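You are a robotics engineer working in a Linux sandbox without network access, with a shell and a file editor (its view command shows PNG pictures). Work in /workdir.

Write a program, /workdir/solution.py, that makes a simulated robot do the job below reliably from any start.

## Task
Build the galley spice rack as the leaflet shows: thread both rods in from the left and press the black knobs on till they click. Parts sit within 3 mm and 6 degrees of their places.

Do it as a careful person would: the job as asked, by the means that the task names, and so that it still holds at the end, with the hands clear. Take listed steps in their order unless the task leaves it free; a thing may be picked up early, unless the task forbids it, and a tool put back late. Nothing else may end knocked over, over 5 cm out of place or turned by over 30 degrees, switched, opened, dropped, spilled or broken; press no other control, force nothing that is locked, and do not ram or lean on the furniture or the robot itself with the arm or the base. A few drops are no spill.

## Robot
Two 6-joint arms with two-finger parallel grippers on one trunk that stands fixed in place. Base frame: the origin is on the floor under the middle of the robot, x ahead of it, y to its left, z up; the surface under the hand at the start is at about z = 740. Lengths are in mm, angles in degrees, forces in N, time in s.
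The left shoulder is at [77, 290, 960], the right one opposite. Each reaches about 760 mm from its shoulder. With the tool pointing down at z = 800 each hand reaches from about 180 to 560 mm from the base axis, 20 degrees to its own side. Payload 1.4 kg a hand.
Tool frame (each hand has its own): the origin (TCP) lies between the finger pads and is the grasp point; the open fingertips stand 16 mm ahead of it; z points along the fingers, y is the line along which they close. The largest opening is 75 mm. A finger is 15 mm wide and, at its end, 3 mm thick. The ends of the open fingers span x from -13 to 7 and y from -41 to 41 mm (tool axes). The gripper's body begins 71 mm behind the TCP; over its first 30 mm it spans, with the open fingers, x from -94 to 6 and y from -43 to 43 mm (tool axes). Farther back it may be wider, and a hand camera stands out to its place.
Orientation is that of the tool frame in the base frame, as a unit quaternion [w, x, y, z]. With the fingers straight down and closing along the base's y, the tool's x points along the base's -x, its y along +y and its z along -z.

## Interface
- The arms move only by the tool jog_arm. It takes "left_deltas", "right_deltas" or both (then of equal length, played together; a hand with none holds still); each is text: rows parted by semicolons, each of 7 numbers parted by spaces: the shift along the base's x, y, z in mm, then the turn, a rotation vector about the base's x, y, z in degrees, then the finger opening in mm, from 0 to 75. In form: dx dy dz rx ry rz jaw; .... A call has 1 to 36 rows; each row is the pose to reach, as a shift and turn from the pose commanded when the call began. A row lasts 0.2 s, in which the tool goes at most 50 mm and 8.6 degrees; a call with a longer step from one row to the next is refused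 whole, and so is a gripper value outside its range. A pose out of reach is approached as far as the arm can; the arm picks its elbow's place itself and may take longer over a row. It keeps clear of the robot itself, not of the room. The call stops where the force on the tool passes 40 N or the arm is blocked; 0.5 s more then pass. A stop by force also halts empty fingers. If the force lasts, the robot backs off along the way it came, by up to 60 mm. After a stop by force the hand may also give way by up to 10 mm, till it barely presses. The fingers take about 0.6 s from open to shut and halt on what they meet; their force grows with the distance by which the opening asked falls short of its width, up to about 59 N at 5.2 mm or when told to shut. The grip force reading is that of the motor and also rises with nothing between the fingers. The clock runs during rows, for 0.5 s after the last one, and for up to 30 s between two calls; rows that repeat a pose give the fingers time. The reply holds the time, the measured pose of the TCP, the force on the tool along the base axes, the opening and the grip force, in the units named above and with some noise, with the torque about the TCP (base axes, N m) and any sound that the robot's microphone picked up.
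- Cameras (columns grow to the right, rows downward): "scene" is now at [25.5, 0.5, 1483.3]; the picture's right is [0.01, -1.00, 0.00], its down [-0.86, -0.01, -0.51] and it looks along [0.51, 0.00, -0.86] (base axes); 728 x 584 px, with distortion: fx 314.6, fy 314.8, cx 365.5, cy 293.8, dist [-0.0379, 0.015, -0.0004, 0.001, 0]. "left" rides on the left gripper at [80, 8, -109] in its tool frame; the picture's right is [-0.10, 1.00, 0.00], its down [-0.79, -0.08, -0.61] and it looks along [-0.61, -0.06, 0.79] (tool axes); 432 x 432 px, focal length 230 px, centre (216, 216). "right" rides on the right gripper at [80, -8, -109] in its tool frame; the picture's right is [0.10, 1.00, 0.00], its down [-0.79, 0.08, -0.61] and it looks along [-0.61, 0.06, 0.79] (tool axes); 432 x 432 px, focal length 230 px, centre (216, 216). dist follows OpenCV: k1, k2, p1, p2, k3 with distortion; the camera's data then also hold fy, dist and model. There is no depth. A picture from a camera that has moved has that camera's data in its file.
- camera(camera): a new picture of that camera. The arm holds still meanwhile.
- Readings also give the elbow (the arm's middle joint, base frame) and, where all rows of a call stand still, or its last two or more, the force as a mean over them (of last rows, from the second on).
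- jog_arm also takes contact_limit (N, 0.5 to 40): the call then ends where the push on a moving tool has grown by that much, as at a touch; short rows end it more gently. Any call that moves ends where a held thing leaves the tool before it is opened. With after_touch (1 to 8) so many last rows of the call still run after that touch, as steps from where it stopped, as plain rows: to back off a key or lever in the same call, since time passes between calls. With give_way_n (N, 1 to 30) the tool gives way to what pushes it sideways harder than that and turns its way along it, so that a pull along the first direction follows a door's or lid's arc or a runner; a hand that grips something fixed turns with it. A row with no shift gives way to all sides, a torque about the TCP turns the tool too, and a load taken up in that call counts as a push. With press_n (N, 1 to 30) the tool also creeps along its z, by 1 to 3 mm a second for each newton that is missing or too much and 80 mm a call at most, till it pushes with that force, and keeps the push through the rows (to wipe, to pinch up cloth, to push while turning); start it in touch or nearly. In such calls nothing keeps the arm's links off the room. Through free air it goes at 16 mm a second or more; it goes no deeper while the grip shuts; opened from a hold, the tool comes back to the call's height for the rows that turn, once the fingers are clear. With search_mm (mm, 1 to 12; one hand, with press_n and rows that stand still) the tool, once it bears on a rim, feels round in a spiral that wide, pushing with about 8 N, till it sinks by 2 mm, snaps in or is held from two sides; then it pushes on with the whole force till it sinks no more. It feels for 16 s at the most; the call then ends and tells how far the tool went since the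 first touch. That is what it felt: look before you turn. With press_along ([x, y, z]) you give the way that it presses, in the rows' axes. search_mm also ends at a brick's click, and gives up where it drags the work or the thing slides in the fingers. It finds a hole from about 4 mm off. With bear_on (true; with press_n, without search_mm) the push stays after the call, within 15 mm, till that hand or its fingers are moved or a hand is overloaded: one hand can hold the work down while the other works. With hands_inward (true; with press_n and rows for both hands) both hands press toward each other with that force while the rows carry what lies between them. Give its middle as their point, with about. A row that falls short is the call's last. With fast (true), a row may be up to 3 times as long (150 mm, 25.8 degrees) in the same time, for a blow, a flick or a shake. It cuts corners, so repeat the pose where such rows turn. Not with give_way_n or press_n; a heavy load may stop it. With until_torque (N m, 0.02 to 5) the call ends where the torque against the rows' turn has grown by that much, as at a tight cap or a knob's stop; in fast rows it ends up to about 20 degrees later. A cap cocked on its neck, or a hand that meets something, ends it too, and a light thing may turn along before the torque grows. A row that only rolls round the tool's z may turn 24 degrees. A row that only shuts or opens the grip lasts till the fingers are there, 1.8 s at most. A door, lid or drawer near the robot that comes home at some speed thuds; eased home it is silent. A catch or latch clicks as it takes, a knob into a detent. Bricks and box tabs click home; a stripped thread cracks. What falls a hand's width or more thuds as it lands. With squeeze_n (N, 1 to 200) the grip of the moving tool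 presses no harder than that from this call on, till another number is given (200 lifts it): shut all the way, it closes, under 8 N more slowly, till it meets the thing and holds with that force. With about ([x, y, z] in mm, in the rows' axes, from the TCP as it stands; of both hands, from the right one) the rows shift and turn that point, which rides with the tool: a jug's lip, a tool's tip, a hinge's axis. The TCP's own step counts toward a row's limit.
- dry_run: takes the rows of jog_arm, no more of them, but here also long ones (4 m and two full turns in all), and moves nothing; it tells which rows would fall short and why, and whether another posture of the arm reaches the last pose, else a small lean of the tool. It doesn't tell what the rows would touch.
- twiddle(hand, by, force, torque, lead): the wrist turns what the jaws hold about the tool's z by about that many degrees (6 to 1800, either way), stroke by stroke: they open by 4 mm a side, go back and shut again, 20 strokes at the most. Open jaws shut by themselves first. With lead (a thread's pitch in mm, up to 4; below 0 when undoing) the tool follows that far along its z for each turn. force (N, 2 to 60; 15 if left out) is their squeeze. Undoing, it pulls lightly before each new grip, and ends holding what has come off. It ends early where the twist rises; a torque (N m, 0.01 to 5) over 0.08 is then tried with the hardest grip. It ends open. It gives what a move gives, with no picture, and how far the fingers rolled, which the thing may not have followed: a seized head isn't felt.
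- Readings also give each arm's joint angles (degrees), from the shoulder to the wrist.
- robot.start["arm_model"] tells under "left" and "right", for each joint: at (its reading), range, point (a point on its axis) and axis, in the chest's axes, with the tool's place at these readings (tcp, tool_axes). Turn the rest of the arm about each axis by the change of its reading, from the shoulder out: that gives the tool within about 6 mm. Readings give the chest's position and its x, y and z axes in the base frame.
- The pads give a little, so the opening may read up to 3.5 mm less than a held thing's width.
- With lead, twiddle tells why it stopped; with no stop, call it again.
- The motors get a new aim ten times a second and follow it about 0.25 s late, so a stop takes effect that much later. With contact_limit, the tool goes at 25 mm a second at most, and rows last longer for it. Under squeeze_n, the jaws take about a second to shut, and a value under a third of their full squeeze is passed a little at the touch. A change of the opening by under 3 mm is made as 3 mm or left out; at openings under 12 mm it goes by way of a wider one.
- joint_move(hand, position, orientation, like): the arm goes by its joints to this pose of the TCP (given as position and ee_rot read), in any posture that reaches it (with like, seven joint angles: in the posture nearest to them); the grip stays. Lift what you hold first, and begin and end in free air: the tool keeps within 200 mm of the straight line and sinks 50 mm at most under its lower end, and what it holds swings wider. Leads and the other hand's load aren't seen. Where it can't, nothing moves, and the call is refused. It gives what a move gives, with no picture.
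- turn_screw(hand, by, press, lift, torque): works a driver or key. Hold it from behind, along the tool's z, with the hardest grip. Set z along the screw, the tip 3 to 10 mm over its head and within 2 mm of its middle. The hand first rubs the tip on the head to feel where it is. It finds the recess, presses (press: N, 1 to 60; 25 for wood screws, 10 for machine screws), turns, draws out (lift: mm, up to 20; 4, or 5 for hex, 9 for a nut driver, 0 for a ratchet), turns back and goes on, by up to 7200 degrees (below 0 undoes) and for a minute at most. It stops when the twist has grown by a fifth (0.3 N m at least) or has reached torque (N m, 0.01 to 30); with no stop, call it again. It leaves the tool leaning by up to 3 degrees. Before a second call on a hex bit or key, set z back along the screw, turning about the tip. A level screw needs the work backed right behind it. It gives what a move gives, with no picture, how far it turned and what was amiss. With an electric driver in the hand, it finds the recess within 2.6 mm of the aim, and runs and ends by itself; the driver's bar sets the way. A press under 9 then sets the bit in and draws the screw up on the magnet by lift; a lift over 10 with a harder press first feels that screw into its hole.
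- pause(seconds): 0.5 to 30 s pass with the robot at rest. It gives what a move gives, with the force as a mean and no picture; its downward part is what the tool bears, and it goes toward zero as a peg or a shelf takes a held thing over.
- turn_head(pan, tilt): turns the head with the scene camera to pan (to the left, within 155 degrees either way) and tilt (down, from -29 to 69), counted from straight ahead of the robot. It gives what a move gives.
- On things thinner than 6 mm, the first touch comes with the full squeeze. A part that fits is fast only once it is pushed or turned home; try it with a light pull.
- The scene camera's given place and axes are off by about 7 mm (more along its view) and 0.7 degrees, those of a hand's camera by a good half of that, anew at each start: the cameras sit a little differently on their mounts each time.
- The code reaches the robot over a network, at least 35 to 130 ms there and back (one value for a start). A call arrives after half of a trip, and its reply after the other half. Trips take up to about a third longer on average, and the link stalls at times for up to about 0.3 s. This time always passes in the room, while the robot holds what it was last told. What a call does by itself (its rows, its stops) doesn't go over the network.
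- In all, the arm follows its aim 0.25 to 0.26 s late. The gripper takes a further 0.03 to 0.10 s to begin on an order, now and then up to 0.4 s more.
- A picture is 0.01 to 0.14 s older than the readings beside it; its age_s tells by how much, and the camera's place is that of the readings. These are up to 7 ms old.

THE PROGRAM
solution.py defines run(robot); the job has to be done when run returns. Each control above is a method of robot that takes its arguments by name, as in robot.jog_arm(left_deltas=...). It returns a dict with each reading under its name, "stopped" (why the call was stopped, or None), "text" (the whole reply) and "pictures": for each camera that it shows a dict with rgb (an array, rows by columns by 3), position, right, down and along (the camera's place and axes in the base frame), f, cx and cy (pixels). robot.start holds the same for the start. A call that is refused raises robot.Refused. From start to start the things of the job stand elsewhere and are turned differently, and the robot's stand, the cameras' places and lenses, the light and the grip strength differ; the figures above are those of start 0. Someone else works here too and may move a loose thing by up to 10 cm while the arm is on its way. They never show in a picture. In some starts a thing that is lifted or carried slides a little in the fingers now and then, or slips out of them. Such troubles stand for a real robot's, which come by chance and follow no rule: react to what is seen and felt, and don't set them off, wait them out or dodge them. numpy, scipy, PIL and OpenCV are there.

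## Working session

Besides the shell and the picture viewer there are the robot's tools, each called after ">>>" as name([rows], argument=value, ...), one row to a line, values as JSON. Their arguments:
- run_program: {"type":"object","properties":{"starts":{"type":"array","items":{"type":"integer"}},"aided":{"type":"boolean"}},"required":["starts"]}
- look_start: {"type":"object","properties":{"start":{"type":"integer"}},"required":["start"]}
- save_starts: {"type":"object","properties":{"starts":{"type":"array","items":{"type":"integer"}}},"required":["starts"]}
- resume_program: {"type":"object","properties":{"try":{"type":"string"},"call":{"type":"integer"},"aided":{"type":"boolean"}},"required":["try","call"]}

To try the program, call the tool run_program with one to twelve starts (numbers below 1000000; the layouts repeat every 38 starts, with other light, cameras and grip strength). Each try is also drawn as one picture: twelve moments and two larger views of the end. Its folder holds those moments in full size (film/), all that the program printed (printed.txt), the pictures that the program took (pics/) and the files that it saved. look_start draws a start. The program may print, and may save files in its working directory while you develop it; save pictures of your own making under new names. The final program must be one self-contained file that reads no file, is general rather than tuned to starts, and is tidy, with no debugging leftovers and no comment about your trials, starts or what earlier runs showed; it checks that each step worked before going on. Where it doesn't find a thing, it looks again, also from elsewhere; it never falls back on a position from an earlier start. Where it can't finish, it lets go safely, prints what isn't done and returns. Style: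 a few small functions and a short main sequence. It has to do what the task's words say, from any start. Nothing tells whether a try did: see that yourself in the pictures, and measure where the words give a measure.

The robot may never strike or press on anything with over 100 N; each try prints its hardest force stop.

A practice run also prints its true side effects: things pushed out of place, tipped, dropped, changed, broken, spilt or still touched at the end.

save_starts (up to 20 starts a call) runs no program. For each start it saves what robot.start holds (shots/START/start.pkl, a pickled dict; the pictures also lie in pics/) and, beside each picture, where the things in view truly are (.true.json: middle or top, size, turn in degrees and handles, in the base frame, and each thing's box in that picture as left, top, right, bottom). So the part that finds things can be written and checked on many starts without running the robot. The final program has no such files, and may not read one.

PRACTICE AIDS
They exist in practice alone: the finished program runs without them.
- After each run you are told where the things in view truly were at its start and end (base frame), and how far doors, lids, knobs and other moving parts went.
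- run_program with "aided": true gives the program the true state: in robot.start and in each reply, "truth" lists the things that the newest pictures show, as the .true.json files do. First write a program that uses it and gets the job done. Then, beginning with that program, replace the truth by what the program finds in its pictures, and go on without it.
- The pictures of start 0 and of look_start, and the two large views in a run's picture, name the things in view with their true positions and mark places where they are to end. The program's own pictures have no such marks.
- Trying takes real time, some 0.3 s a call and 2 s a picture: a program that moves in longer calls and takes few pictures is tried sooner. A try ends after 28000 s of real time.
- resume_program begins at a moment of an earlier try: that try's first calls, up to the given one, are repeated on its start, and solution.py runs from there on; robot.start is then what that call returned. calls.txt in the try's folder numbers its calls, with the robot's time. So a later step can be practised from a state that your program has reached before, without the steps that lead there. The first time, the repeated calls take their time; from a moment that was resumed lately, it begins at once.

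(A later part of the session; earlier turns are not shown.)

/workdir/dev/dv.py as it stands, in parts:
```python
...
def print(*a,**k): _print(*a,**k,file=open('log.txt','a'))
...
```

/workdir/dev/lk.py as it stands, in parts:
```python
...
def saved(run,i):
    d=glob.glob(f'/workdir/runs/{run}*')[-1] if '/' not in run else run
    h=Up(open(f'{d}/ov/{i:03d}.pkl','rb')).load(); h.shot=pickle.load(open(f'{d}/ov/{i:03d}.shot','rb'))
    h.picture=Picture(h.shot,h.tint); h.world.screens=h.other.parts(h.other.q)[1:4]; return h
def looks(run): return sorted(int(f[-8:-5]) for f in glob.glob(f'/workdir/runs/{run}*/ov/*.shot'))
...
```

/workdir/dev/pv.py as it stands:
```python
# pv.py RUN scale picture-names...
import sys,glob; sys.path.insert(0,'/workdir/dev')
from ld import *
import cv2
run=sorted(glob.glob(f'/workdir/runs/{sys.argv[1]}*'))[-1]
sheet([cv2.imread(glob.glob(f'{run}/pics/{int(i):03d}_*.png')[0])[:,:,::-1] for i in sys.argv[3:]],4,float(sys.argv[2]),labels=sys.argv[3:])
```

>>> run_program(starts=[146,147,148,149,150,151,152,153,154,155,156,157])

```text
start 146: the program ran to its end; ended at 1282 s after 564 calls; force stops 0; side effects: none; picture: runs/099_start146/film.png
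truly, at the start (base frame, mm): spice rack base middle [241.0, -174.0, 749.0], turned -96.0 degrees; rack upright middle [396.0, 133.0, 797.0], turned -84.0 degrees; rack upright middle [402.0, 82.0, 797.0], turned -84.0 degrees; rack upright middle [407.0, 30.0, 797.0], turned -84.0 degrees; rack back board middle [524.0, 6.0, 788.0], turned -104.0 degrees; guard rail rod middle [531.0, -312.0, 761.0], turned -82.0 degrees; guard rail rod middle [578.0, -305.0, 761.0], turned -82.0 degrees; rail end knob middle [447.0, -220.0, 750.0], turned 73.0 degrees; rail end knob middle [346.0, -361.0, 750.0], turned 83.0 degrees; battery gauge middle [430.0, 340.0, 759.0], turned -90.0 degrees; charging outlet middle [515.0, 350.0, 760.0], turned -90.0 degrees; switch panel middle [470.0, 535.0, 765.0], turned -90.0 degrees; power outlet middle [515.0, 280.0, 760.0], turned -90.0 degrees; dimmer unit middle [590.0, 350.0, 762.0], turned -90.0 degrees; rail rest middle [554.0, -306.0, 751.0], turned -82.0 degrees; dimmer knob middle [590.0, 280.0, 750.0], turned -90.0 degrees
truly, at the end (base frame, mm): spice rack base middle [345.0, -166.0, 749.0], turned -103.0 degrees; rack upright middle [369.0, -69.0, 792.0], turned -103.0 degrees; rack upright middle [346.0, -166.0, 792.0], turned -104.0 degrees; rack upright middle [323.0, -264.0, 793.0], turned -104.0 degrees; rack back board middle [373.0, -173.0, 801.0], turned -103.0 degrees; guard rail rod middle [319.0, -161.0, 785.0], turned -13.0 degrees; guard rail rod middle [318.0, -161.0, 817.0], turned -13.0 degrees; rail end knob middle [292.0, -271.0, 817.0], turned -13.0 degrees; rail end knob middle [292.0, -271.0, 785.0], turned -13.0 degrees; battery gauge middle [430.0, 340.0, 759.0], turned -90.0 degrees;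 charging outlet middle [515.0, 350.0, 760.0], turned -90.0 degrees; power outlet middle [515.0, 280.0, 760.0], turned -90.0 degrees; switch panel middle [470.0, 535.0, 765.0], turned -90.0 degrees; rail rest middle [554.0, -305.0, 751.0], turned -83.0 degrees; upright holder middle [394.0, 82.0, 751.0], turned -84.0 degrees; dimmer unit middle [590.0, 350.0, 762.0], turned -90.0 degrees

start 147: the program ran to its end; ended at 1173 s after 528 calls; force stops 0; side effects: none; picture: runs/099_start147/film.png
truly, at the start (base frame, mm): spice rack base middle [335.0, -47.0, 749.0], turned 15.0 degrees; rack upright middle [417.0, 225.0, 797.0], turned -50.0 degrees; rack upright middle [450.0, 185.0, 797.0], turned -50.0 degrees; rack upright middle [483.0, 145.0, 797.0], turned -50.0 degrees; rack back board middle [587.0, 208.0, 788.0], turned -75.0 degrees; guard rail rod middle [543.0, -216.0, 761.0], turned -100.0 degrees; guard rail rod middle [590.0, -224.0, 761.0], turned -100.0 degrees; rail end knob middle [415.0, -202.0, 750.0], turned 112.0 degrees; rail end knob middle [459.0, -234.0, 750.0], turned 60.0 degrees; battery gauge middle [430.0, 440.0, 759.0], turned -90.0 degrees; charging outlet middle [515.0, 450.0, 760.0], turned -90.0 degrees; power outlet middle [515.0, 380.0, 760.0], turned -90.0 degrees; switch panel middle [470.0, 635.0, 765.0], turned -90.0 degrees; dimmer unit middle [590.0, 450.0, 762.0], turned -90.0 degrees; upright holder middle [445.0, 181.0, 751.0], turned -50.0 degrees; dimmer knob middle [590.0, 380.0, 750.0], turned -90.0 degrees
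truly, at the end (base frame, mm): spice rack base middle [324.0, -21.0, 749.0], turned -86.0 degrees; rack upright middle [319.0, 78.0, 793.0], turned -86.0 degrees; rack upright middle [325.0, -21.0, 792.0], turned -87.0 degrees; rack upright middle [331.0, -120.0, 793.0], turned -87.0 degrees; rack back board middle [353.0, -19.0, 801.0], turned -86.0 degrees; guard rail rod middle [298.0, -24.0, 785.0], turned -176.0 degrees; guard rail rod middle [298.0, -26.0, 817.0], turned -176.0 degrees; rail end knob middle [304.0, -138.0, 817.0], turned 11.0 degrees; rail end knob middle [305.0, -136.0, 785.0], turned -178.0 degrees; battery gauge middle [430.0, 440.0, 759.0], turned -90.0 degrees; power outlet middle [515.0, 380.0, 760.0], turned -90.0 degrees; charging outlet middle [515.0, 450.0, 760.0], turned -90.0 degrees; upright holder middle [445.0, 181.0, 751.0], turned -50.0 degrees; rail rest middle [565.0, -220.0, 751.0], turned -100.0 degrees; dimmer knob middle [590.0, 380.0, 750.0], turned -90.0 degrees; switch panel middle [470.0, 635.0, 765.0], turned -90.0 degrees

start 148: the program ran to its end; ended at 1166 s after 541 calls; force stops 0; side effects: none; picture: runs/099_start148/film.png
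truly, at the start (base frame, mm): spice rack base middle [359.0, -124.0, 749.0], turned -64.0 degrees; rack upright middle [466.0, 200.0, 797.0], turned -54.0 degrees; rack upright middle [497.0, 158.0, 797.0], turned -54.0 degrees; rack upright middle [527.0, 116.0, 797.0], turned -54.0 degrees; rack back board middle [621.0, 2.0, 788.0], turned -82.0 degrees; guard rail rod middle [571.0, -292.0, 761.0], turned -77.0 degrees; guard rail rod middle [618.0, -281.0, 761.0], turned -77.0 degrees; rail end knob middle [493.0, -270.0, 750.0], turned 84.0 degrees; rail end knob middle [397.0, -341.0, 750.0], turned 125.0 degrees; battery gauge middle [480.0, 340.0, 759.0], turned -90.0 degrees; switch panel middle [520.0, 535.0, 765.0], turned -90.0 degrees; charging outlet middle [565.0, 350.0, 760.0], turned -90.0 degrees; power outlet middle [565.0, 280.0, 760.0], turned -90.0 degrees; upright holder middle [491.0, 154.0, 751.0], turned -54.0 degrees; rail rest middle [594.0, -284.0, 751.0], turned -77.0 degrees; dimmer unit middle [640.0, 350.0, 762.0], turned -90.0 degrees
truly, at the end (base frame, mm): spice rack base middle [338.0, -2.0, 749.0], turned -85.0 degrees; rack upright middle [339.0, -2.0, 792.0], turned -85.0 degrees; rack upright middle [348.0, -101.0, 793.0], turned -85.0 degrees; rack upright middle [330.0, 98.0, 793.0], turned -84.0 degrees; rack back board middle [367.0, 1.0, 801.0], turned -85.0 degrees; guard rail rod middle [311.0, -6.0, 785.0], turned 5.0 degrees; guard rail rod middle [312.0, -7.0, 817.0], turned 5.0 degrees; rail end knob middle [322.0, -118.0, 785.0], turned -175.0 degrees; rail end knob middle [322.0, -120.0, 817.0], turned -175.0 degrees; battery gauge middle [480.0, 340.0, 759.0], turned -90.0 degrees; switch panel middle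 [520.0, 535.0, 765.0], turned -90.0 degrees; charging outlet middle [565.0, 350.0, 760.0], turned -90.0 degrees; power outlet middle [565.0, 280.0, 760.0], turned -90.0 degrees; rail rest middle [592.0, -284.0, 751.0], turned -78.0 degrees; upright holder middle [491.0, 154.0, 751.0], turned -54.0 degrees; dimmer unit middle [640.0, 350.0, 762.0], turned -90.0 degrees

start 149: the program ran to its end; ended at 1400 s after 632 calls; force stops 0; side effects: none; picture: runs/099_start149/film.png
truly, at the start (base frame, mm): spice rack base middle [384.0, -122.0, 749.0], turned 125.0 degrees; rack upright middle [386.0, 185.0, 797.0], turned -94.0 degrees; rack upright middle [382.0, 133.0, 797.0], turned -94.0 degrees; rack upright middle [378.0, 81.0, 797.0], turned -94.0 degrees; rack back board middle [561.0, 11.0, 788.0], turned -116.0 degrees; guard rail rod middle [549.0, -304.0, 761.0], turned -97.0 degrees; guard rail rod middle [597.0, -310.0, 761.0], turned -97.0 degrees; rail end knob middle [573.0, -160.0, 750.0], turned 121.0 degrees; rail end knob middle [375.0, -357.0, 750.0], turned 86.0 degrees; battery gauge middle [430.0, 340.0, 759.0], turned -90.0 degrees; switch panel middle [470.0, 535.0, 765.0], turned -90.0 degrees; charging outlet middle [515.0, 350.0, 760.0], turned -90.0 degrees; power outlet middle [515.0, 280.0, 760.0], turned -90.0 degrees; upright holder middle [375.0, 133.0, 751.0], turned -94.0 degrees; rail rest middle [573.0, -305.0, 751.0], turned -97.0 degrees; dimmer unit middle [590.0, 350.0, 762.0], turned -90.0 degrees
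truly, at the end (base frame, mm): spice rack base middle [321.0, -111.0, 749.0], turned -86.0 degrees; rack upright middle [322.0, -111.0, 792.0], turned -87.0 degrees; rack upright middle [316.0, -11.0, 792.0], turned -86.0 degrees; rack upright middle [329.0, -210.0, 793.0], turned -86.0 degrees; rack back board middle [350.0, -109.0, 801.0], turned -86.0 degrees; guard rail rod middle [295.0, -114.0, 785.0], turned -176.0 degrees; guard rail rod middle [295.0, -115.0, 817.0], turned 4.0 degrees; rail end knob middle [302.0, -227.0, 817.0], turned 2.0 degrees; rail end knob middle [302.0, -227.0, 785.0], turned 1.0 degrees; battery gauge middle [430.0, 340.0, 759.0], turned -90.0 degrees; charging outlet middle [515.0, 350.0, 760.0], turned -90.0 degrees; switch panel middle [470.0, 535.0, 765.0], turned -90.0 degrees; power outlet middle [515.0, 280.0, 760.0], turned -90.0 degrees; upright holder middle [375.0, 134.0, 751.0], turned -95.0 degrees; rail rest middle [573.0, -304.0, 751.0], turned -97.0 degrees; dimmer unit middle [590.0, 350.0, 762.0], turned -90.0 degrees

start 150: the program ran to its end; ended at 1096 s after 489 calls; force stops 0; side effects: none; picture: runs/099_start150/film.png
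truly, at the start (base frame, mm): spice rack base middle [394.0, -109.0, 749.0], turned -178.0 degrees; rack upright middle [405.0, 225.0, 797.0], turned -74.0 degrees; rack upright middle [419.0, 175.0, 797.0], turned -74.0 degrees; rack upright middle [434.0, 125.0, 797.0], turned -74.0 degrees; rack back board middle [604.0, 135.0, 788.0], turned -85.0 degrees; guard rail rod middle [575.0, -147.0, 761.0], turned -79.0 degrees; guard rail rod middle [622.0, -138.0, 761.0], turned -79.0 degrees; rail end knob middle [481.0, -246.0, 750.0], turned 72.0 degrees; rail end knob middle [420.0, -187.0, 750.0], turned 56.0 degrees; battery gauge middle [430.0, 390.0, 759.0], turned -90.0 degrees; switch panel middle [470.0, 585.0, 765.0], turned -90.0 degrees; charging outlet middle [515.0, 400.0, 760.0], turned -90.0 degrees; power outlet middle [515.0, 330.0, 760.0], turned -90.0 degrees; rail rest middle [598.0, -140.0, 751.0], turned -79.0 degrees; upright holder middle [413.0, 173.0, 751.0], turned -74.0 degrees; dimmer unit middle [590.0, 400.0, 762.0], turned -90.0 degrees
truly, at the end (base frame, mm): spice rack base middle [325.0, -16.0, 749.0], turned -80.0 degrees; rack upright middle [326.0, -16.0, 792.0], turned -81.0 degrees; rack upright middle [343.0, -114.0, 793.0], turned -81.0 degrees; rack upright middle [310.0, 82.0, 793.0], turned -80.0 degrees; rack back board middle [354.0, -11.0, 801.0], turned -80.0 degrees; guard rail rod middle [299.0, -24.0, 817.0], turned -170.0 degrees; guard rail rod middle [299.0, -23.0, 785.0], turned -171.0 degrees; rail end knob middle [318.0, -135.0, 785.0], turned 9.0 degrees; rail end knob middle [318.0, -135.0, 817.0], turned 8.0 degrees; battery gauge middle [430.0, 390.0, 759.0], turned -90.0 degrees; charging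 outlet middle [515.0, 400.0, 760.0], turned -90.0 degrees; power outlet middle [515.0, 330.0, 760.0], turned -90.0 degrees; upright holder middle [412.0, 173.0, 751.0], turned -74.0 degrees; switch panel middle [470.0, 585.0, 765.0], turned -90.0 degrees; dimmer unit middle [590.0, 400.0, 762.0], turned -90.0 degrees; dimmer knob middle [590.0, 330.0, 750.0], turned -90.0 degrees

start 151: the program ran to its end; ended at 1165 s after 531 calls; force stops 0; side effects: none; picture: runs/099_start151/film.png
truly, at the start (base frame, mm): spice rack base middle [349.0, 67.0, 749.0], turned -5.0 degrees; rack upright middle [412.0, 265.0, 797.0], turned -108.0 degrees; rack upright middle [396.0, 215.0, 797.0], turned -108.0 degrees; rack upright middle [379.0, 166.0, 797.0], turned -108.0 degrees; rack back board middle [535.0, 53.0, 788.0], turned -74.0 degrees; guard rail rod middle [551.0, -224.0, 761.0], turned -82.0 degrees; guard rail rod middle [599.0, -217.0, 761.0], turned -82.0 degrees; rail end knob middle [459.0, -85.0, 750.0], turned 66.0 degrees; rail end knob middle [370.0, -238.0, 750.0], turned 96.0 degrees; upright holder middle [389.0, 218.0, 751.0], turned -108.0 degrees; back board holder middle [535.0, 53.0, 752.0], turned -74.0 degrees; rail rest middle [575.0, -218.0, 751.0], turned -82.0 degrees; battery gauge middle [480.0, 440.0, 759.0], turned -90.0 degrees; power outlet middle [565.0, 380.0, 760.0], turned -90.0 degrees
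truly, at the end (base frame, mm): spice rack base middle [339.0, -32.0, 749.0], turned -77.0 degrees; rack upright middle [340.0, -32.0, 792.0], turned -78.0 degrees; rack upright middle [361.0, -129.0, 793.0], turned -78.0 degrees; rack upright middle [317.0, 66.0, 792.0], turned -77.0 degrees; rack back board middle [367.0, -25.0, 801.0], turned -77.0 degrees; guard rail rod middle [313.0, -39.0, 785.0], turned -167.0 degrees; guard rail rod middle [313.0, -41.0, 817.0], turned -167.0 degrees; rail end knob middle [338.0, -151.0, 817.0], turned 13.0 degrees; rail end knob middle [337.0, -149.0, 785.0], turned -163.0 degrees; upright holder middle [389.0, 217.0, 751.0], turned -108.0 degrees; battery gauge middle [480.0, 440.0, 759.0], turned -90.0 degrees; power outlet middle [565.0, 380.0, 760.0], turned -90.0 degrees; charging outlet middle [565.0, 450.0, 760.0], turned -90.0 degrees; rail rest middle [575.0, -221.0, 751.0], turned -82.0 degrees; switch panel middle [520.0, 635.0, 765.0], turned -90.0 degrees

start 152: the program ran to its end; ended at 1122 s after 506 calls; force stops 0; side effects: none; picture: runs/099_start152/film.png
truly, at the start (base frame, mm): spice rack base middle [385.0, 5.0, 749.0], turned 62.0 degrees; rack upright middle [469.0, 289.0, 797.0], turned -104.0 degrees; rack upright middle [457.0, 239.0, 797.0], turned -104.0 degrees; rack upright middle [444.0, 188.0, 797.0], turned -104.0 degrees; rack back board middle [598.0, 96.0, 788.0], turned -89.0 degrees; guard rail rod middle [559.0, -191.0, 761.0], turned -72.0 degrees; guard rail rod middle [605.0, -177.0, 761.0], turned -72.0 degrees; rail end knob middle [353.0, -186.0, 750.0], turned 58.0 degrees; rail end knob middle [393.0, -256.0, 750.0], turned 80.0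 degrees; upright holder middle [450.0, 241.0, 751.0], turned -104.0 degrees; rail rest middle [581.0, -182.0, 751.0], turned -72.0 degrees; back board holder middle [598.0, 96.0, 752.0], turned -89.0 degrees; power outlet middle [515.0, 380.0, 760.0], turned -90.0 degrees; battery gauge middle [430.0, 440.0, 759.0], turned -90.0 degrees; charging outlet middle [515.0, 450.0, 760.0], turned -90.0 degrees; dimmer knob middle [590.0, 380.0, 750.0], turned -90.0 degrees
truly, at the end (base frame, mm): spice rack base middle [309.0, -13.0, 749.0], turned -87.0 degrees; rack upright middle [310.0, -13.0, 792.0], turned -87.0 degrees; rack upright middle [315.0, -112.0, 793.0], turned -87.0 degrees; rack upright middle [305.0, 87.0, 793.0], turned -87.0 degrees; rack back board middle [338.0, -11.0, 801.0], turned -87.0 degrees; guard rail rod middle [282.0, -17.0, 785.0], turned -177.0 degrees; guard rail rod middle [282.0, -18.0, 817.0], turned -177.0 degrees; rail end knob middle [288.0, -130.0, 817.0], turned 179.0 degrees; rail end knob middle [288.0, -130.0, 785.0], turned -177.0 degrees; battery gauge middle [430.0, 440.0, 759.0], turned -90.0 degrees; upright holder middle [450.0, 241.0, 751.0], turned -104.0 degrees; power outlet middle [515.0, 380.0, 760.0], turned -90.0 degrees; charging outlet middle [515.0, 450.0, 760.0], turned -90.0 degrees; switch panel middle [470.0, 635.0, 765.0], turned -90.0 degrees; dimmer knob middle [590.0, 380.0, 750.0], turned -90.0 degrees; dimmer unit middle [590.0, 450.0, 762.0], turned -90.0 degrees

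start 153: the program ran to its end; ended at 1331 s after 592 calls; force stops 0; side effects: none; picture: runs/099_start153/film.png
truly, at the start (base frame, mm): spice rack base middle [413.0, -89.0, 749.0], turned 73.0 degrees; rack upright middle [420.0, 261.0, 797.0], turned -97.0 degrees; rack upright middle [413.0, 209.0, 797.0], turned -97.0 degrees; rack upright middle [407.0, 158.0, 797.0], turned -97.0 degrees; rack back board middle [551.0, 167.0, 788.0], turned -111.0 degrees; guard rail rod middle [549.0, -252.0, 761.0], turned -97.0 degrees; guard rail rod middle [597.0, -258.0, 761.0], turned -97.0 degrees; rail end knob middle [406.0, -278.0, 750.0], turned 90.0 degrees; rail end knob middle [465.0, -295.0, 750.0], turned 70.0 degrees; battery gauge middle [430.0, 390.0, 759.0], turned -90.0 degrees; charging outlet middle [515.0, 400.0, 760.0], turned -90.0 degrees; switch panel middle [470.0, 585.0, 765.0], turned -90.0 degrees; power outlet middle [515.0, 330.0, 760.0], turned -90.0 degrees; upright holder middle [407.0, 210.0, 751.0], turned -97.0 degrees; dimmer unit middle [590.0, 400.0, 762.0], turned -90.0 degrees; rail rest middle [574.0, -252.0, 751.0], turned -97.0 degrees
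truly, at the end (base frame, mm): spice rack base middle [322.0, -47.0, 749.0], turned -87.0 degrees; rack upright middle [328.0, -146.0, 793.0], turned -87.0 degrees; rack upright middle [323.0, -47.0, 792.0], turned -88.0 degrees; rack upright middle [319.0, 53.0, 792.0], turned -87.0 degrees; rack back board middle [351.0, -45.0, 801.0], turned 93.0 degrees; guard rail rod middle [295.0, -50.0, 785.0], turned -178.0 degrees; guard rail rod middle [295.0, -51.0, 817.0], turned -178.0 degrees; rail end knob middle [300.0, -163.0, 785.0], turned -178.0 degrees; rail end knob middle [300.0, -164.0, 817.0], turned -172.0 degrees; battery gauge middle [430.0, 390.0, 759.0], turned -90.0 degrees; upright holder middle [406.0, 210.0, 751.0], turned -96.0 degrees; charging outlet middle [515.0, 400.0, 760.0], turned -90.0 degrees; power outlet middle [515.0, 330.0, 760.0], turned -90.0 degrees; switch panel middle [470.0, 585.0, 765.0], turned -90.0 degrees; dimmer unit middle [590.0, 400.0, 762.0], turned -90.0 degrees; dimmer knob middle [590.0, 330.0, 750.0], turned -90.0 degrees

start 154: the program ran to its end; ended at 2463 s after 1158 calls; force stops 0; side effects: none; picture: runs/099_start154/film.png
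truly, at the start (base frame, mm): spice rack base middle [447.0, -133.0, 749.0], turned 174.0 degrees; rack upright middle [479.0, 189.0, 797.0], turned -81.0 degrees; rack upright middle [487.0, 138.0, 797.0], turned -81.0 degrees; rack upright middle [496.0, 87.0, 797.0], turned -81.0 degrees; rack back board middle [691.0, 105.0, 788.0], turned -80.0 degrees; guard rail rod middle [645.0, -228.0, 761.0], turned -105.0 degrees; guard rail rod middle [691.0, -240.0, 761.0], turned -105.0 degrees; rail end knob middle [430.0, -229.0, 750.0], turned 53.0 degrees; rail end knob middle [443.0, -320.0, 750.0], turned 81.0 degrees; battery gauge middle [530.0, 340.0, 759.0], turned -90.0 degrees; switch panel middle [570.0, 535.0, 765.0], turned -90.0 degrees; charging outlet middle [615.0, 350.0, 760.0], turned -90.0 degrees; upright holder middle [480.0, 137.0, 751.0], turned -81.0 degrees; power outlet middle [615.0, 280.0, 760.0], turned -90.0 degrees; rail rest middle [668.0, -231.0, 751.0], turned -105.0 degrees
truly, at the end (base frame, mm): spice rack base middle [311.0, -19.0, 749.0], turned -90.0 degrees; rack upright middle [312.0, -19.0, 792.0], turned -90.0 degrees; rack upright middle [312.0, -119.0, 793.0], turned -91.0 degrees; rack upright middle [313.0, 81.0, 792.0], turned -90.0 degrees; rack back board middle [340.0, -19.0, 801.0], turned -90.0 degrees; guard rail rod middle [284.0, -22.0, 785.0], turned 180.0 degrees; guard rail rod middle [284.0, -21.0, 817.0], turned 180.0 degrees; rail end knob middle [283.0, -134.0, 817.0], turned 175.0 degrees; rail end knob middle [283.0, -135.0, 785.0], turned 0.0 degrees; battery gauge middle [530.0, 340.0, 759.0], turned -90.0 degrees; upright holder middle [480.0, 137.0, 751.0], turned -81.0 degrees; switch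 panel middle [570.0, 535.0, 765.0], turned -90.0 degrees; charging outlet middle [615.0, 350.0, 760.0], turned -90.0 degrees; power outlet middle [615.0, 280.0, 760.0], turned -90.0 degrees

start 155: the program ran to its end; ended at 1818 s after 885 calls; force stops 0; side effects: none; picture: runs/099_start155/film.png
truly, at the start (base frame, mm): spice rack base middle [538.0, -142.0, 749.0], turned 68.0 degrees; rack upright middle [423.0, 166.0, 797.0], turned -70.0 degrees; rack upright middle [441.0, 117.0, 797.0], turned -70.0 degrees; rack upright middle [458.0, 68.0, 797.0], turned -70.0 degrees; rack back board middle [667.0, 127.0, 788.0], turned -118.0 degrees; guard rail rod middle [675.0, -271.0, 761.0], turned -94.0 degrees; guard rail rod middle [723.0, -275.0, 761.0], turned -94.0 degrees; rail end knob middle [433.0, -302.0, 750.0], turned 122.0 degrees; rail end knob middle [564.0, -328.0, 750.0], turned 106.0 degrees; battery gauge middle [530.0, 340.0, 759.0], turned -90.0 degrees; switch panel middle [570.0, 535.0, 765.0], turned -90.0 degrees; charging outlet middle [615.0, 350.0, 760.0], turned -90.0 degrees; upright holder middle [434.0, 115.0, 751.0], turned -70.0 degrees; power outlet middle [615.0, 280.0, 760.0], turned -90.0 degrees; rail rest middle [699.0, -270.0, 751.0], turned -94.0 degrees
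truly, at the end (base frame, mm): spice rack base middle [315.0, -43.0, 749.0], turned -82.0 degrees; rack upright middle [330.0, -142.0, 792.0], turned -82.0 degrees; rack upright middle [316.0, -43.0, 792.0], turned -82.0 degrees; rack upright middle [302.0, 56.0, 792.0], turned -82.0 degrees; rack back board middle [344.0, -39.0, 801.0], turned -82.0 degrees; guard rail rod middle [289.0, -49.0, 785.0], turned -172.0 degrees; guard rail rod middle [289.0, -49.0, 817.0], turned 8.0 degrees; rail end knob middle [305.0, -161.0, 785.0], turned -174.0 degrees; rail end knob middle [305.0, -161.0, 817.0], turned -172.0 degrees; battery gauge middle [530.0, 340.0, 759.0], turned -90.0 degrees; upright holder middle [433.0, 115.0, 751.0], turned -70.0 degrees; switch panel middle [570.0, 535.0, 765.0], turned -90.0 degrees; charging outlet middle [615.0, 350.0, 760.0], turned -90.0 degrees; power outlet middle [615.0, 280.0, 760.0], turned -90.0 degrees

start 156: the program ran to its end; ended at 1274 s after 588 calls; force stops 0; side effects: none; picture: runs/099_start156/film.png
truly, at the start (base frame, mm): spice rack base middle [395.0, -49.0, 749.0], turned 103.0 degrees; rack upright middle [363.0, 219.0, 797.0], turned -90.0 degrees; rack upright middle [363.0, 167.0, 797.0], turned -90.0 degrees; rack upright middle [363.0, 115.0, 797.0], turned -90.0 degrees; rack back board middle [553.0, 44.0, 788.0], turned -76.0 degrees; guard rail rod middle [549.0, -234.0, 761.0], turned -96.0 degrees; guard rail rod middle [597.0, -238.0, 761.0], turned -96.0 degrees; rail end knob middle [493.0, -171.0, 750.0], turned 126.0 degrees; rail end knob middle [448.0, -276.0, 750.0], turned 115.0 degrees; upright holder middle [356.0, 167.0, 751.0], turned -90.0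 degrees; rail rest middle [573.0, -233.0, 751.0], turned -96.0 degrees; back board holder middle [553.0, 44.0, 752.0], turned -76.0 degrees; power outlet middle [515.0, 330.0, 760.0], turned -90.0 degrees; battery gauge middle [430.0, 390.0, 759.0], turned -90.0 degrees; charging outlet middle [515.0, 400.0, 760.0], turned -90.0 degrees; dimmer knob middle [590.0, 330.0, 750.0], turned -90.0 degrees
truly, at the end (base frame, mm): spice rack base middle [352.0, -65.0, 749.0], turned -89.0 degrees; rack upright middle [350.0, 34.0, 792.0], turned -89.0 degrees; rack upright middle [353.0, -66.0, 792.0], turned -89.0 degrees; rack upright middle [355.0, -165.0, 792.0], turned -89.0 degrees; rack back board middle [381.0, -65.0, 801.0], turned -89.0 degrees; guard rail rod middle [325.0, -68.0, 785.0], turned -179.0 degrees; guard rail rod middle [325.0, -69.0, 817.0], turned -179.0 degrees; rail end knob middle [327.0, -182.0, 817.0], turned 2.0 degrees; rail end knob middle [327.0, -180.0, 785.0], turned 44.0 degrees; battery gauge middle [430.0, 390.0, 759.0], turned -90.0 degrees; upright holder middle [356.0, 167.0, 751.0], turned -90.0 degrees; charging outlet middle [515.0, 400.0, 760.0], turned -90.0 degrees; power outlet middle [515.0, 330.0, 760.0], turned -90.0 degrees; switch panel middle [470.0, 585.0, 765.0], turned -90.0 degrees; dimmer unit middle [590.0, 400.0, 762.0], turned -90.0 degrees; dimmer knob middle [590.0, 330.0, 750.0], turned -90.0 degrees

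start 157: the program ran to its end; ended at 1353 s after 610 calls; force stops 0; side effects: none; picture: runs/099_start157/film.png
truly, at the start (base frame, mm): spice rack base middle [356.0, -98.0, 749.0], turned 100.0 degrees; rack upright middle [482.0, 191.0, 797.0], turned -118.0 degrees; rack upright middle [458.0, 145.0, 797.0], turned -118.0 degrees; rack upright middle [434.0, 99.0, 797.0], turned -118.0 degrees; rack back board middle [576.0, 29.0, 788.0], turned -98.0 degrees; guard rail rod middle [568.0, -281.0, 761.0], turned -75.0 degrees; guard rail rod middle [614.0, -269.0, 761.0], turned -75.0 degrees; rail end knob middle [327.0, -271.0, 750.0], turned 86.0 degrees; rail end knob middle [410.0, -340.0, 750.0], turned 92.0 degrees; battery gauge middle [430.0, 340.0, 759.0], turned -90.0 degrees; switch panel middle [470.0, 535.0, 765.0], turned -90.0 degrees; charging outlet middle [515.0, 350.0, 760.0], turned -90.0 degrees; rail rest middle [590.0, -272.0, 751.0], turned -75.0 degrees; power outlet middle [515.0, 280.0, 760.0], turned -90.0 degrees; dimmer unit middle [590.0, 350.0, 762.0], turned -90.0 degrees; upright holder middle [452.0, 148.0, 751.0], turned -118.0 degrees
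truly, at the end (base frame, mm): spice rack base middle [329.0, -25.0, 749.0], turned -78.0 degrees; rack upright middle [351.0, -122.0, 793.0], turned -78.0 degrees; rack upright middle [310.0, 73.0, 792.0], turned -78.0 degrees; rack upright middle [330.0, -25.0, 792.0], turned -79.0 degrees; rack back board middle [358.0, -19.0, 801.0], turned -78.0 degrees; guard rail rod middle [303.0, -33.0, 785.0], turned 12.0 degrees; guard rail rod middle [303.0, -33.0, 817.0], turned 12.0 degrees; rail end knob middle [326.0, -143.0, 817.0], turned 6.0 degrees; rail end knob middle [326.0, -143.0, 785.0], turned 11.0 degrees; battery gauge middle [430.0, 340.0, 759.0], turned -90.0 degrees; charging outlet middle [515.0, 350.0, 760.0], turned -90.0 degrees; switch panel middle [470.0, 535.0, 765.0], turned -90.0 degrees; power outlet middle [515.0, 280.0, 760.0], turned -90.0 degrees; upright holder middle [452.0, 148.0, 751.0], turned -118.0 degrees; dimmer unit middle [590.0, 350.0, 762.0], turned -90.0 degrees; dimmer knob middle [590.0, 280.0, 750.0], turned -90.0 degrees
```

```bash
cd /workdir; cat runs/099_start*/printed.txt; for s in 099_start154 099_start155 098_start136; do ls runs/$s/pics/*.png | wc -l; done; cat runs/099_start154/pics/$(ls runs/099_start154/pics | grep json | sed -n 50p) | head -c 600; cat dev/ld.py | head -30
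```

```text
211
166
163
{"position": [205.7, -20.8, 1070.1], "right": [-0.3373, 0.9185, -0.2065], "down": [0.6655, 0.3878, 0.6377], "along": [0.6658, 0.0777, -0.742], "f": 229.8, "cx": 216.0, "cy": 216.0, "age_s": 0.044}import pickle,sys,glob,numpy as np
np.set_printoptions(precision=2,suppress=True,linewidth=170)
def load(run):
    st,log=pickle.load(open(f'/workdir/runs/{run}/log.pkl','rb'))
    last=st; P=[]
    for i,(n,a,o) in enumerate(log):
        if 'left_position' in o: last=o
        if n=='camera' and a['camera']!='scene': P.append(dict(i=i+1,hand=a['camera'],pic=o['pictures'][a['camera']],read=last,truth=o.get('truth')))
    return st,log,P
def truths(st,log):
    return list({(t['name'],tuple(t['centre'])):t for o in [st]+[l[2] for l in log] for t in o.get('truth',[])}.values())
def sheet(ims,cols,scale=1,out='/workdir/pics/m.png',labels=None):
    import cv2
    ims=[cv2.resize(i,None,fx=scale,fy=scale,interpolation=cv2.INTER_AREA if scale<1 else cv2.INTER_CUBIC) if scale!=1 else i.copy() for i in ims]
    h=max(i.shape[0] for i in ims);w=max(i.shape[1] for i in ims); W=np.zeros((h*((len(ims)+cols-1)//cols),w*cols,3),'uint8')
    for k,i in enumerate(ims):
        if labels: cv2.putText(i,str(labels[k]),(3,14),0,0.5,(255,255,0),1)
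        W[(k//cols)*h:(k//cols)*h+i.shape[0],(k%cols)*w:(k%cols)*w+i.shape[1]]=i
    cv2.imwrite(out,W[...,::-1])
```

View /workdir/runs/099_start154/film.png

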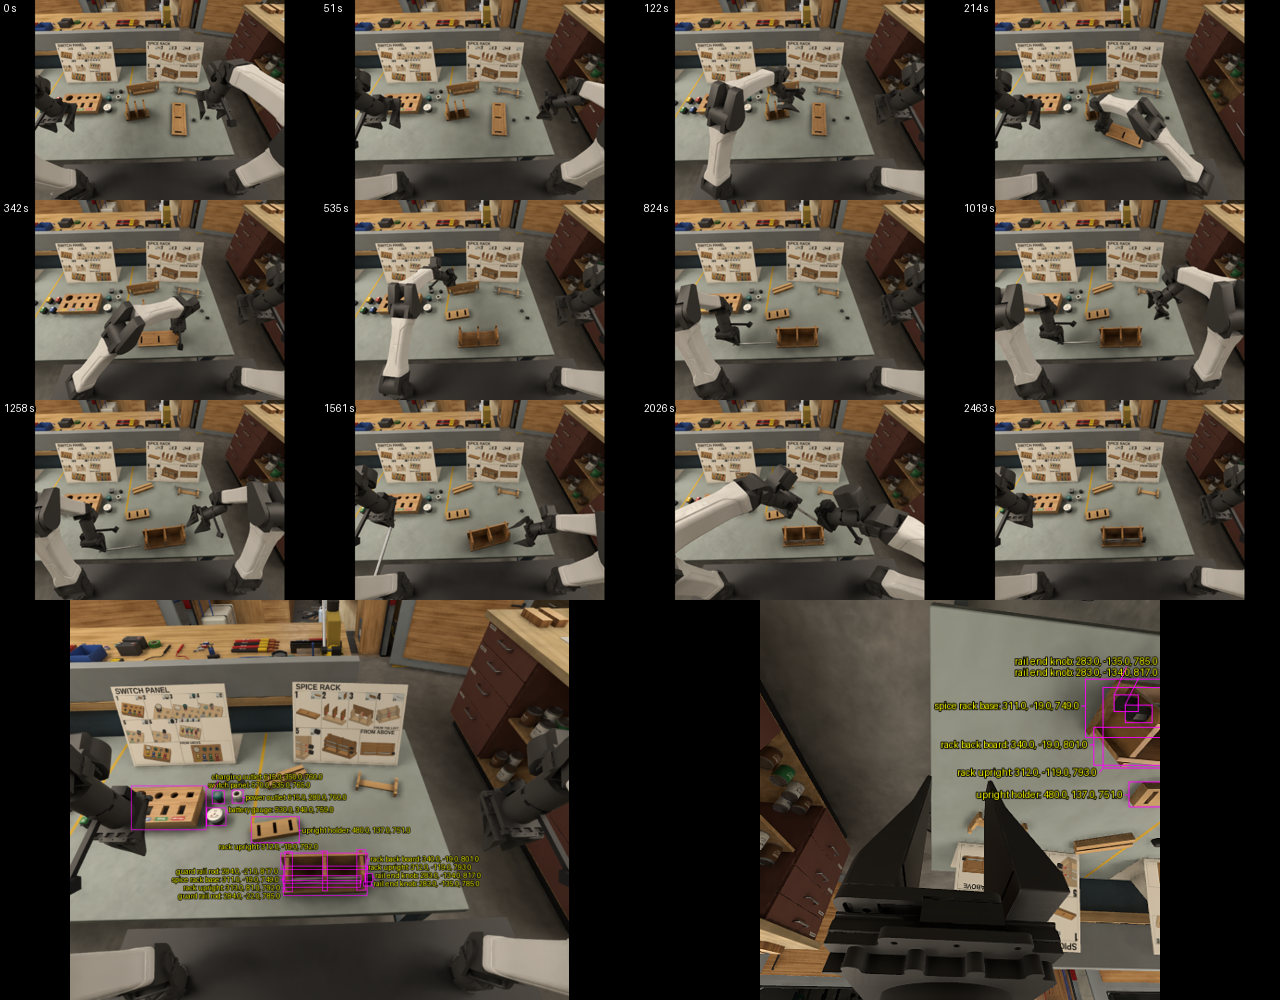

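```bash
cd /workdir && python3 - <<'E'
import glob,re
d='runs/099_start154'
calls=[l.split() for l in open(d+'/calls.txt')]
cams=[(int(c[0]),float(c[1])) for c in calls if c[3]=='camera']
pics=sorted(glob.glob(d+'/pics/*.png'),key=lambda p:int(p.split('/')[-1].split('_')[0]))
print(len(cams),len(pics),pics[:4])
off=len(pics)-len(cams)
print(' '.join(f"{p.split('/')[-1][:-4].replace('_right','r').replace('_left','l')}@{c[0]}/{c[1]:.0f}" for p,c in zip(pics[off:],cams) if 740<c[1]<1950))
E
```

```text
208 211 ['runs/099_start154/pics/000_scene.png', 'runs/099_start154/pics/000_left.png', 'runs/099_start154/pics/000_right.png', 'runs/099_start154/pics/009_right.png']
370r@322/744 373r@325/751 381r@333/771 388l@339/785 390l@341/789 408l@358/824 412r@362/832 415r@365/841 418r@368/849 421r@371/856 426r@376/864 438r@387/883 449r@398/901 458r@406/915 466r@414/929 473r@421/952 477r@425/958 490r@437/982 494l@441/997 498r@445/1003 501r@448/1007 504r@451/1011 508r@454/1020 515r@461/1032 526r@472/1050 533r@479/1062 538r@484/1071 550r@495/1089 557r@502/1115 559r@504/1118 571r@515/1139 575l@519/1153 579r@523/1159 582r@526/1163 585r@529/1168 593r@537/1181 605r@548/1199 616r@559/1218 626r@569/1234 628r@571/1243 637r@579/1272 639r@581/1275 652r@594/1300 656l@598/1314 660r@602/1319 663r@605/1323 667r@608/1330 673r@614/1340 684r@625/1358 689r@630/1366 697r@638/1380 706r@647/1395 714r@654/1422 716r@656/1424 728r@668/1448 732l@672/1462 736r@676/1468 739r@679/1472 742r@682/1476 748r@687/1485 754r@693/1495 764r@703/1511 771r@710/1523 782r@721/1542 790r@728/1567 794r@732/1573 813r@751/1609 817l@755/1623 821r@759/1629 824r@762/1633 827r@765/1638 835r@772/1650 846r@783/1668 848r@785/1675 851r@788/1684 859r@796/1710 864r@801/1724 872r@808/1734 875r@811/1739 880r@816/1751 887r@823/1763 890r@826/1772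 895r@831/1783 899r@835/1789 910r@846/1812 915l@850/1826 919r@854/1832 922r@857/1838 927r@862/1846 933r@868/1857 940r@875/1869 945l@880/1877 948r@883/1883 951r@886/1887 954r@889/1894 958r@893/1901 965r@900/1913 967r@902/1921 972r@906/1928 975r@909/1933 977r@911/1937
```

```bash
cd /workdir && python3 dev/pv.py 099_start154 0.8 412 415 418 421 426 438 449 458 466 508 515 526
```

```text
(no output)
```

View /workdir/pics/m.png

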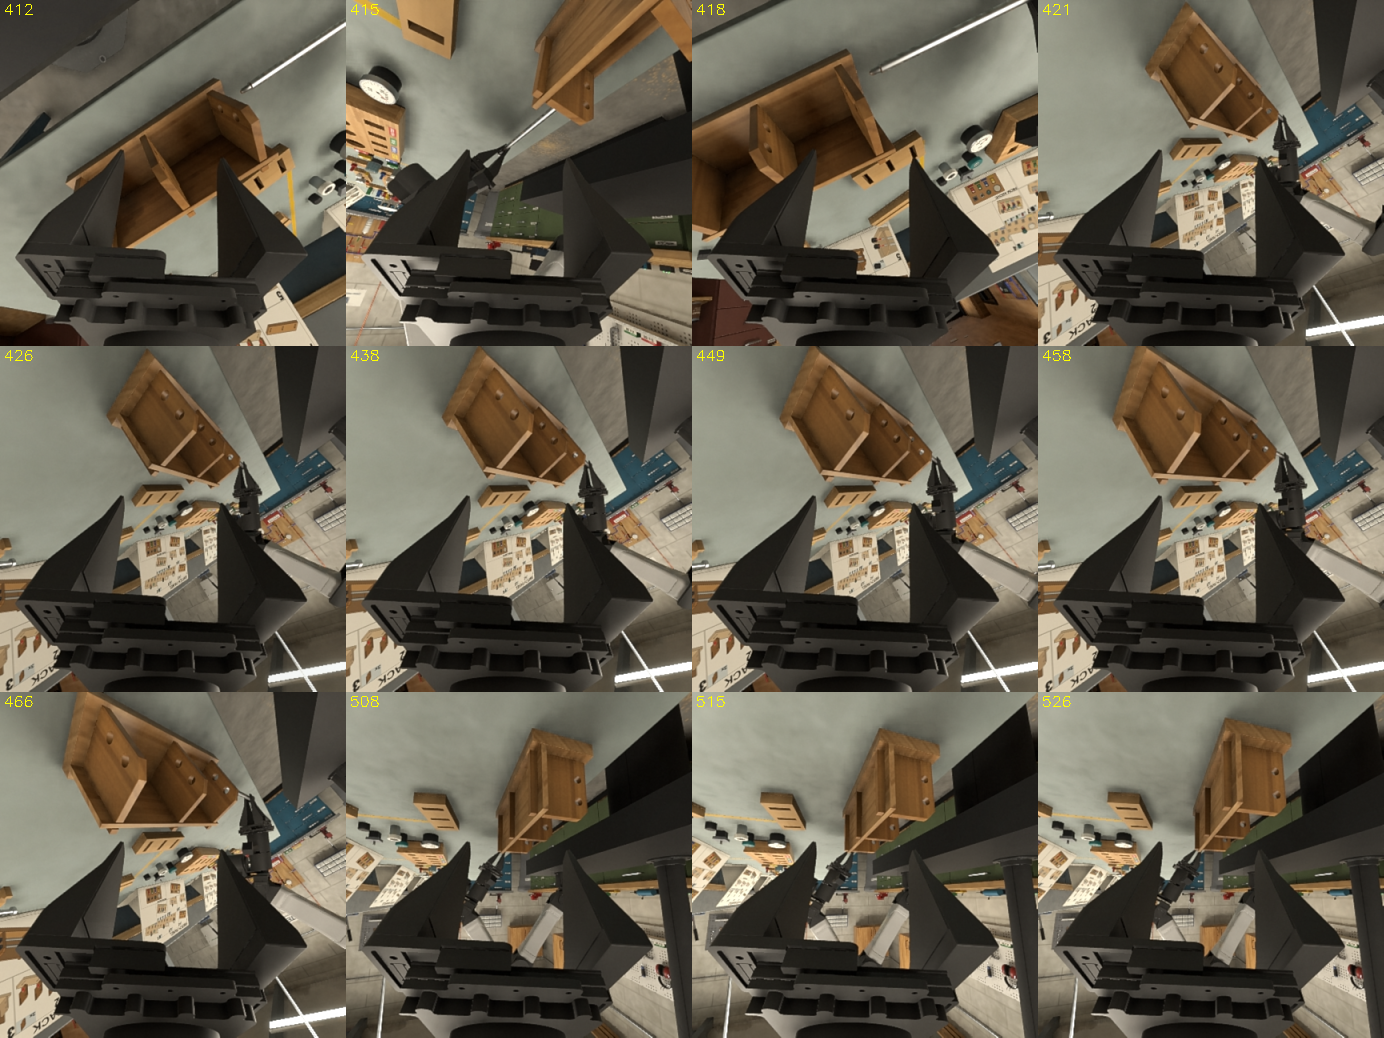

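```bash
cd /workdir && python3 - <<'E'
import cv2,numpy as np
d='runs/099_start154/pics/'
def crop(n,x,y,r=60,s=4): return cv2.resize(cv2.imread(d+n+'.png')[max(y-r,0):max(y-r,0)+2*r,x-r:x+r],None,fx=s,fy=s,interpolation=cv2.INTER_CUBIC)
cv2.imwrite('pics/m.png',np.vstack([np.hstack([crop('426_right',260,120),crop('449_right',270,120),crop('466_right',260,100)]),np.hstack([crop('412_right',310,120),crop('418_right',230,100),crop('415_right',280,130)])]))
E
```

```text
(no output)
```

View /workdir/pics/m.png

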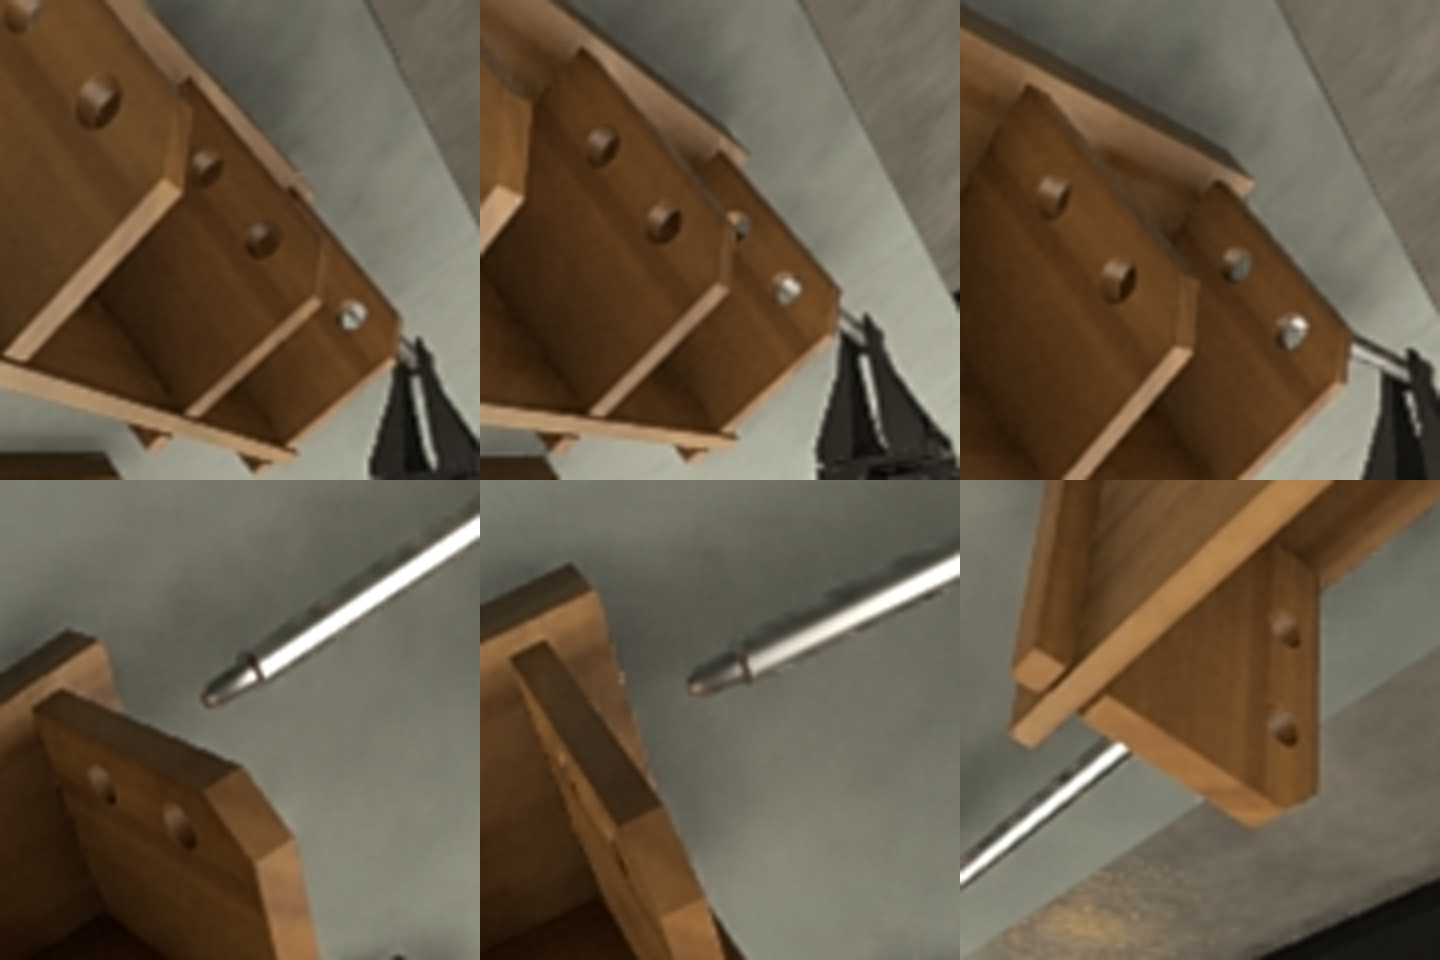

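```bash
cd /workdir && cat dev/lk.py; ls runs/075_start13 | head -40 | tr '\n' ' '; ls runs/075_start13/ov | wc -l; grep -n "^!!\|^==" runs/075_start13/log.txt | tr '\n' ' ' | cut -c1-1500
```

```text
# offline access to saved looks: h,pic=saved(run,idx)
import sys,pickle,glob,time
exec(''.join(open(f).read() for f in sorted(glob.glob('/workdir/src/[a-y]_*.py')))+open('/workdir/dev/dv.py').read())
print=_print
def saved(run,i):
    d=glob.glob(f'/workdir/runs/{run}*')[-1] if '/' not in run else run
    h=Up(open(f'{d}/ov/{i:03d}.pkl','rb')).load(); h.shot=pickle.load(open(f'{d}/ov/{i:03d}.shot','rb'))
    h.picture=Picture(h.shot,h.tint); h.world.screens=h.other.parts(h.other.q)[1:4]; return h
def looks(run): return sorted(int(f[-8:-5]) for f in glob.glob(f'/workdir/runs/{run}*/ov/*.shot'))
def body(h,name,k=0): return [b for b in h.world.bodies if b.name==name][k]
def zoom(h,b,T=None,s=4,half=110):
    T=b.pose if T is None else T; v=View(h.picture,h.camera.pose,T,*h.world.scene([b])); c=np.clip(np.median(v.uv,0).astype(int),half,432-half)-half
    im=cv2.resize(h.shot['rgb'][c[1]:c[1]+2*half,c[0]:c[0]+2*half],None,fx=s,fy=s,interpolation=cv2.INTER_CUBIC)
    uv=v.uv+v.normal*(v.outline*OUTLINE_BIAS[v.stuff])[:,None]
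    miss,worth=h.picture.find_edges(v.stuff,uv,v.normal,v.outline,v.bare,1); f=worth*np.exp(-.5*(miss/.7)**2)
    for p,g,w in zip((v.uv-c+.5)*s-.5,f,worth): cv2.circle(im,(int(p[0]*8),int(p[1]*8)),9,(0,255,0) if g>.6 else (0,128,255) if w<.5 else (255,0,0),-1,cv2.LINE_AA,3)
    return im
def sheet(ims): cv2.imwrite('/workdir/pics/m.png',np.hstack(ims)[...,::-1])
calls.txt ck_0.pkl ck_1.pkl ck_2.pkl ck_3.pkl ck_4.pkl ck_5.pkl ck_6.pkl ck_7.pkl ck_7x0.pkl ck_7x1.pkl ck_7x10.pkl ck_7x11.pkl ck_7x12.pkl ck_7x13.pkl ck_7x2.pkl ck_7x3.pkl ck_7x4.pkl ck_7x5.pkl ck_7x6.pkl ck_7x7.pkl ck_7x8.pkl ck_7x9.pkl film.png log.txt n0 ov printed.txt solution.py 717
5:== 0 at call 369 t=826.6 cpu=10 6:== 1 at call 369 t=826.6 cpu=10 7:== 2 at call 369 t=826.6 cpu=10 8:== 3 at call 369 t=826.6 cpu=10 9:== 4 at call 369 t=826.6 cpu=10 10:== 5 at call 369 t=826.6 cpu=10 11:== 6 at call 369 t=826.6 cpu=10 21:!! 7 @438: the rod misses a hole 22:== 7x0 at call 438 t=983.5 cpu=25 31:!! 7 @488: the rod misses a hole 32:== 7x1 at call 488 t=1088.8 cpu=40 39:!! 7 @517: the rod misses a hole 40:== 7x2 at call 517 t=1140.4 cpu=46 47:!! 7 @545: the rod misses a hole 48:== 7x3 at call 545 t=1195.1 cpu=53 67:!! 7 @663: the left arm was stopped on its way 68:== 7x4 at call 663 t=1413.4 cpu=74 89:!! 7 @808: the rod misses a hole 90:== 7x5 at call 808 t=1678.8 cpu=97 110:!! 7 @941: the rod misses a hole 111:== 7x6 at call 941 t=1928.4 cpu=120 130:!! 7 @1050: the rod misses a hole 131:== 7x7 at call 1050 t=2113.6 cpu=133 151:!! 7 @1171: the rod misses a hole 152:== 7x8 at call 1171 t=2339.5 cpu=157 172:!! 7 @1294: the rod misses a hole 173:== 7x9 at call 1294 t=2568.3 cpu=180 193:!! 7 @1440: the rod misses a hole 194:== 7x10 at call 1440 t=2836.2 cpu=201 213:!! 7 @1555: the rod misses a hole 214:== 7x11 at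 call 1555 t=3035.5 cpu=216 234:!! 7 @1697: the rod misses a hole 235:== 7x12 at call 1697 t=3297.3 cpu=239 257:!! 7 @1828: the rod misses a hole 258:== 7x13 at call 1828 t=3519.6 cpu=257 259:== 7 at call 1828 t=3519.6 cpu=257 
```

```bash
cd /workdir && sed -n 111,118p runs/075_start13/log.txt | cut -c1-260; python3 - <<'E'
exec(open('/workdir/dev/lk.py').read())
L=[i for i in looks('075_start13') if 941<i<975]; print(L)
ims=[]
for i in L[:6]:
    h=saved('075_start13',i); ims.append(cv2.imread(f'/workdir/runs/075_start13/ov/{i:03d}.jpg'))
ims=[cv2.resize(i,None,fx=.55,fy=.55,interpolation=cv2.INTER_AREA) for i in ims]
cv2.imwrite('/workdir/pics/m.png',np.vstack([np.hstack(ims[:3]),np.hstack(ims[3:6])]))
E
```

```text
== 7x6 at call 941 t=1928.4 cpu=120
[doubt 7.79]
[doubt 1.35]
[at [-212.4   -1.2   -0.2] [ 0.1  0.  -0.5]]
[advance [-212.5    0.     0.7] [-212.22   -1.24   -0.25]] [at [-205.1   -2.2   -3. ] [-0.2 -0.  -0.8]]
[advance [-200.5    0.     0.7] [-208.84   -2.51   -3.  ]] [at [-204.5    3.2   -2.1] [-0.1  0.4 -0.1]]
[advance [-200.5    0.     0.7] [-208.68    4.98   -2.1 ]] [at [-205.2   -0.6   -0.8] [-0.1  0.1 -0.3]]
[advance [-200.5     0.97    1.41] [-208.53    0.39   -0.77]] [at [-204.4   -0.2   -0.4] [-0.   0.4 -0.5]]
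[944, 947, 950, 955, 962, 971]
```

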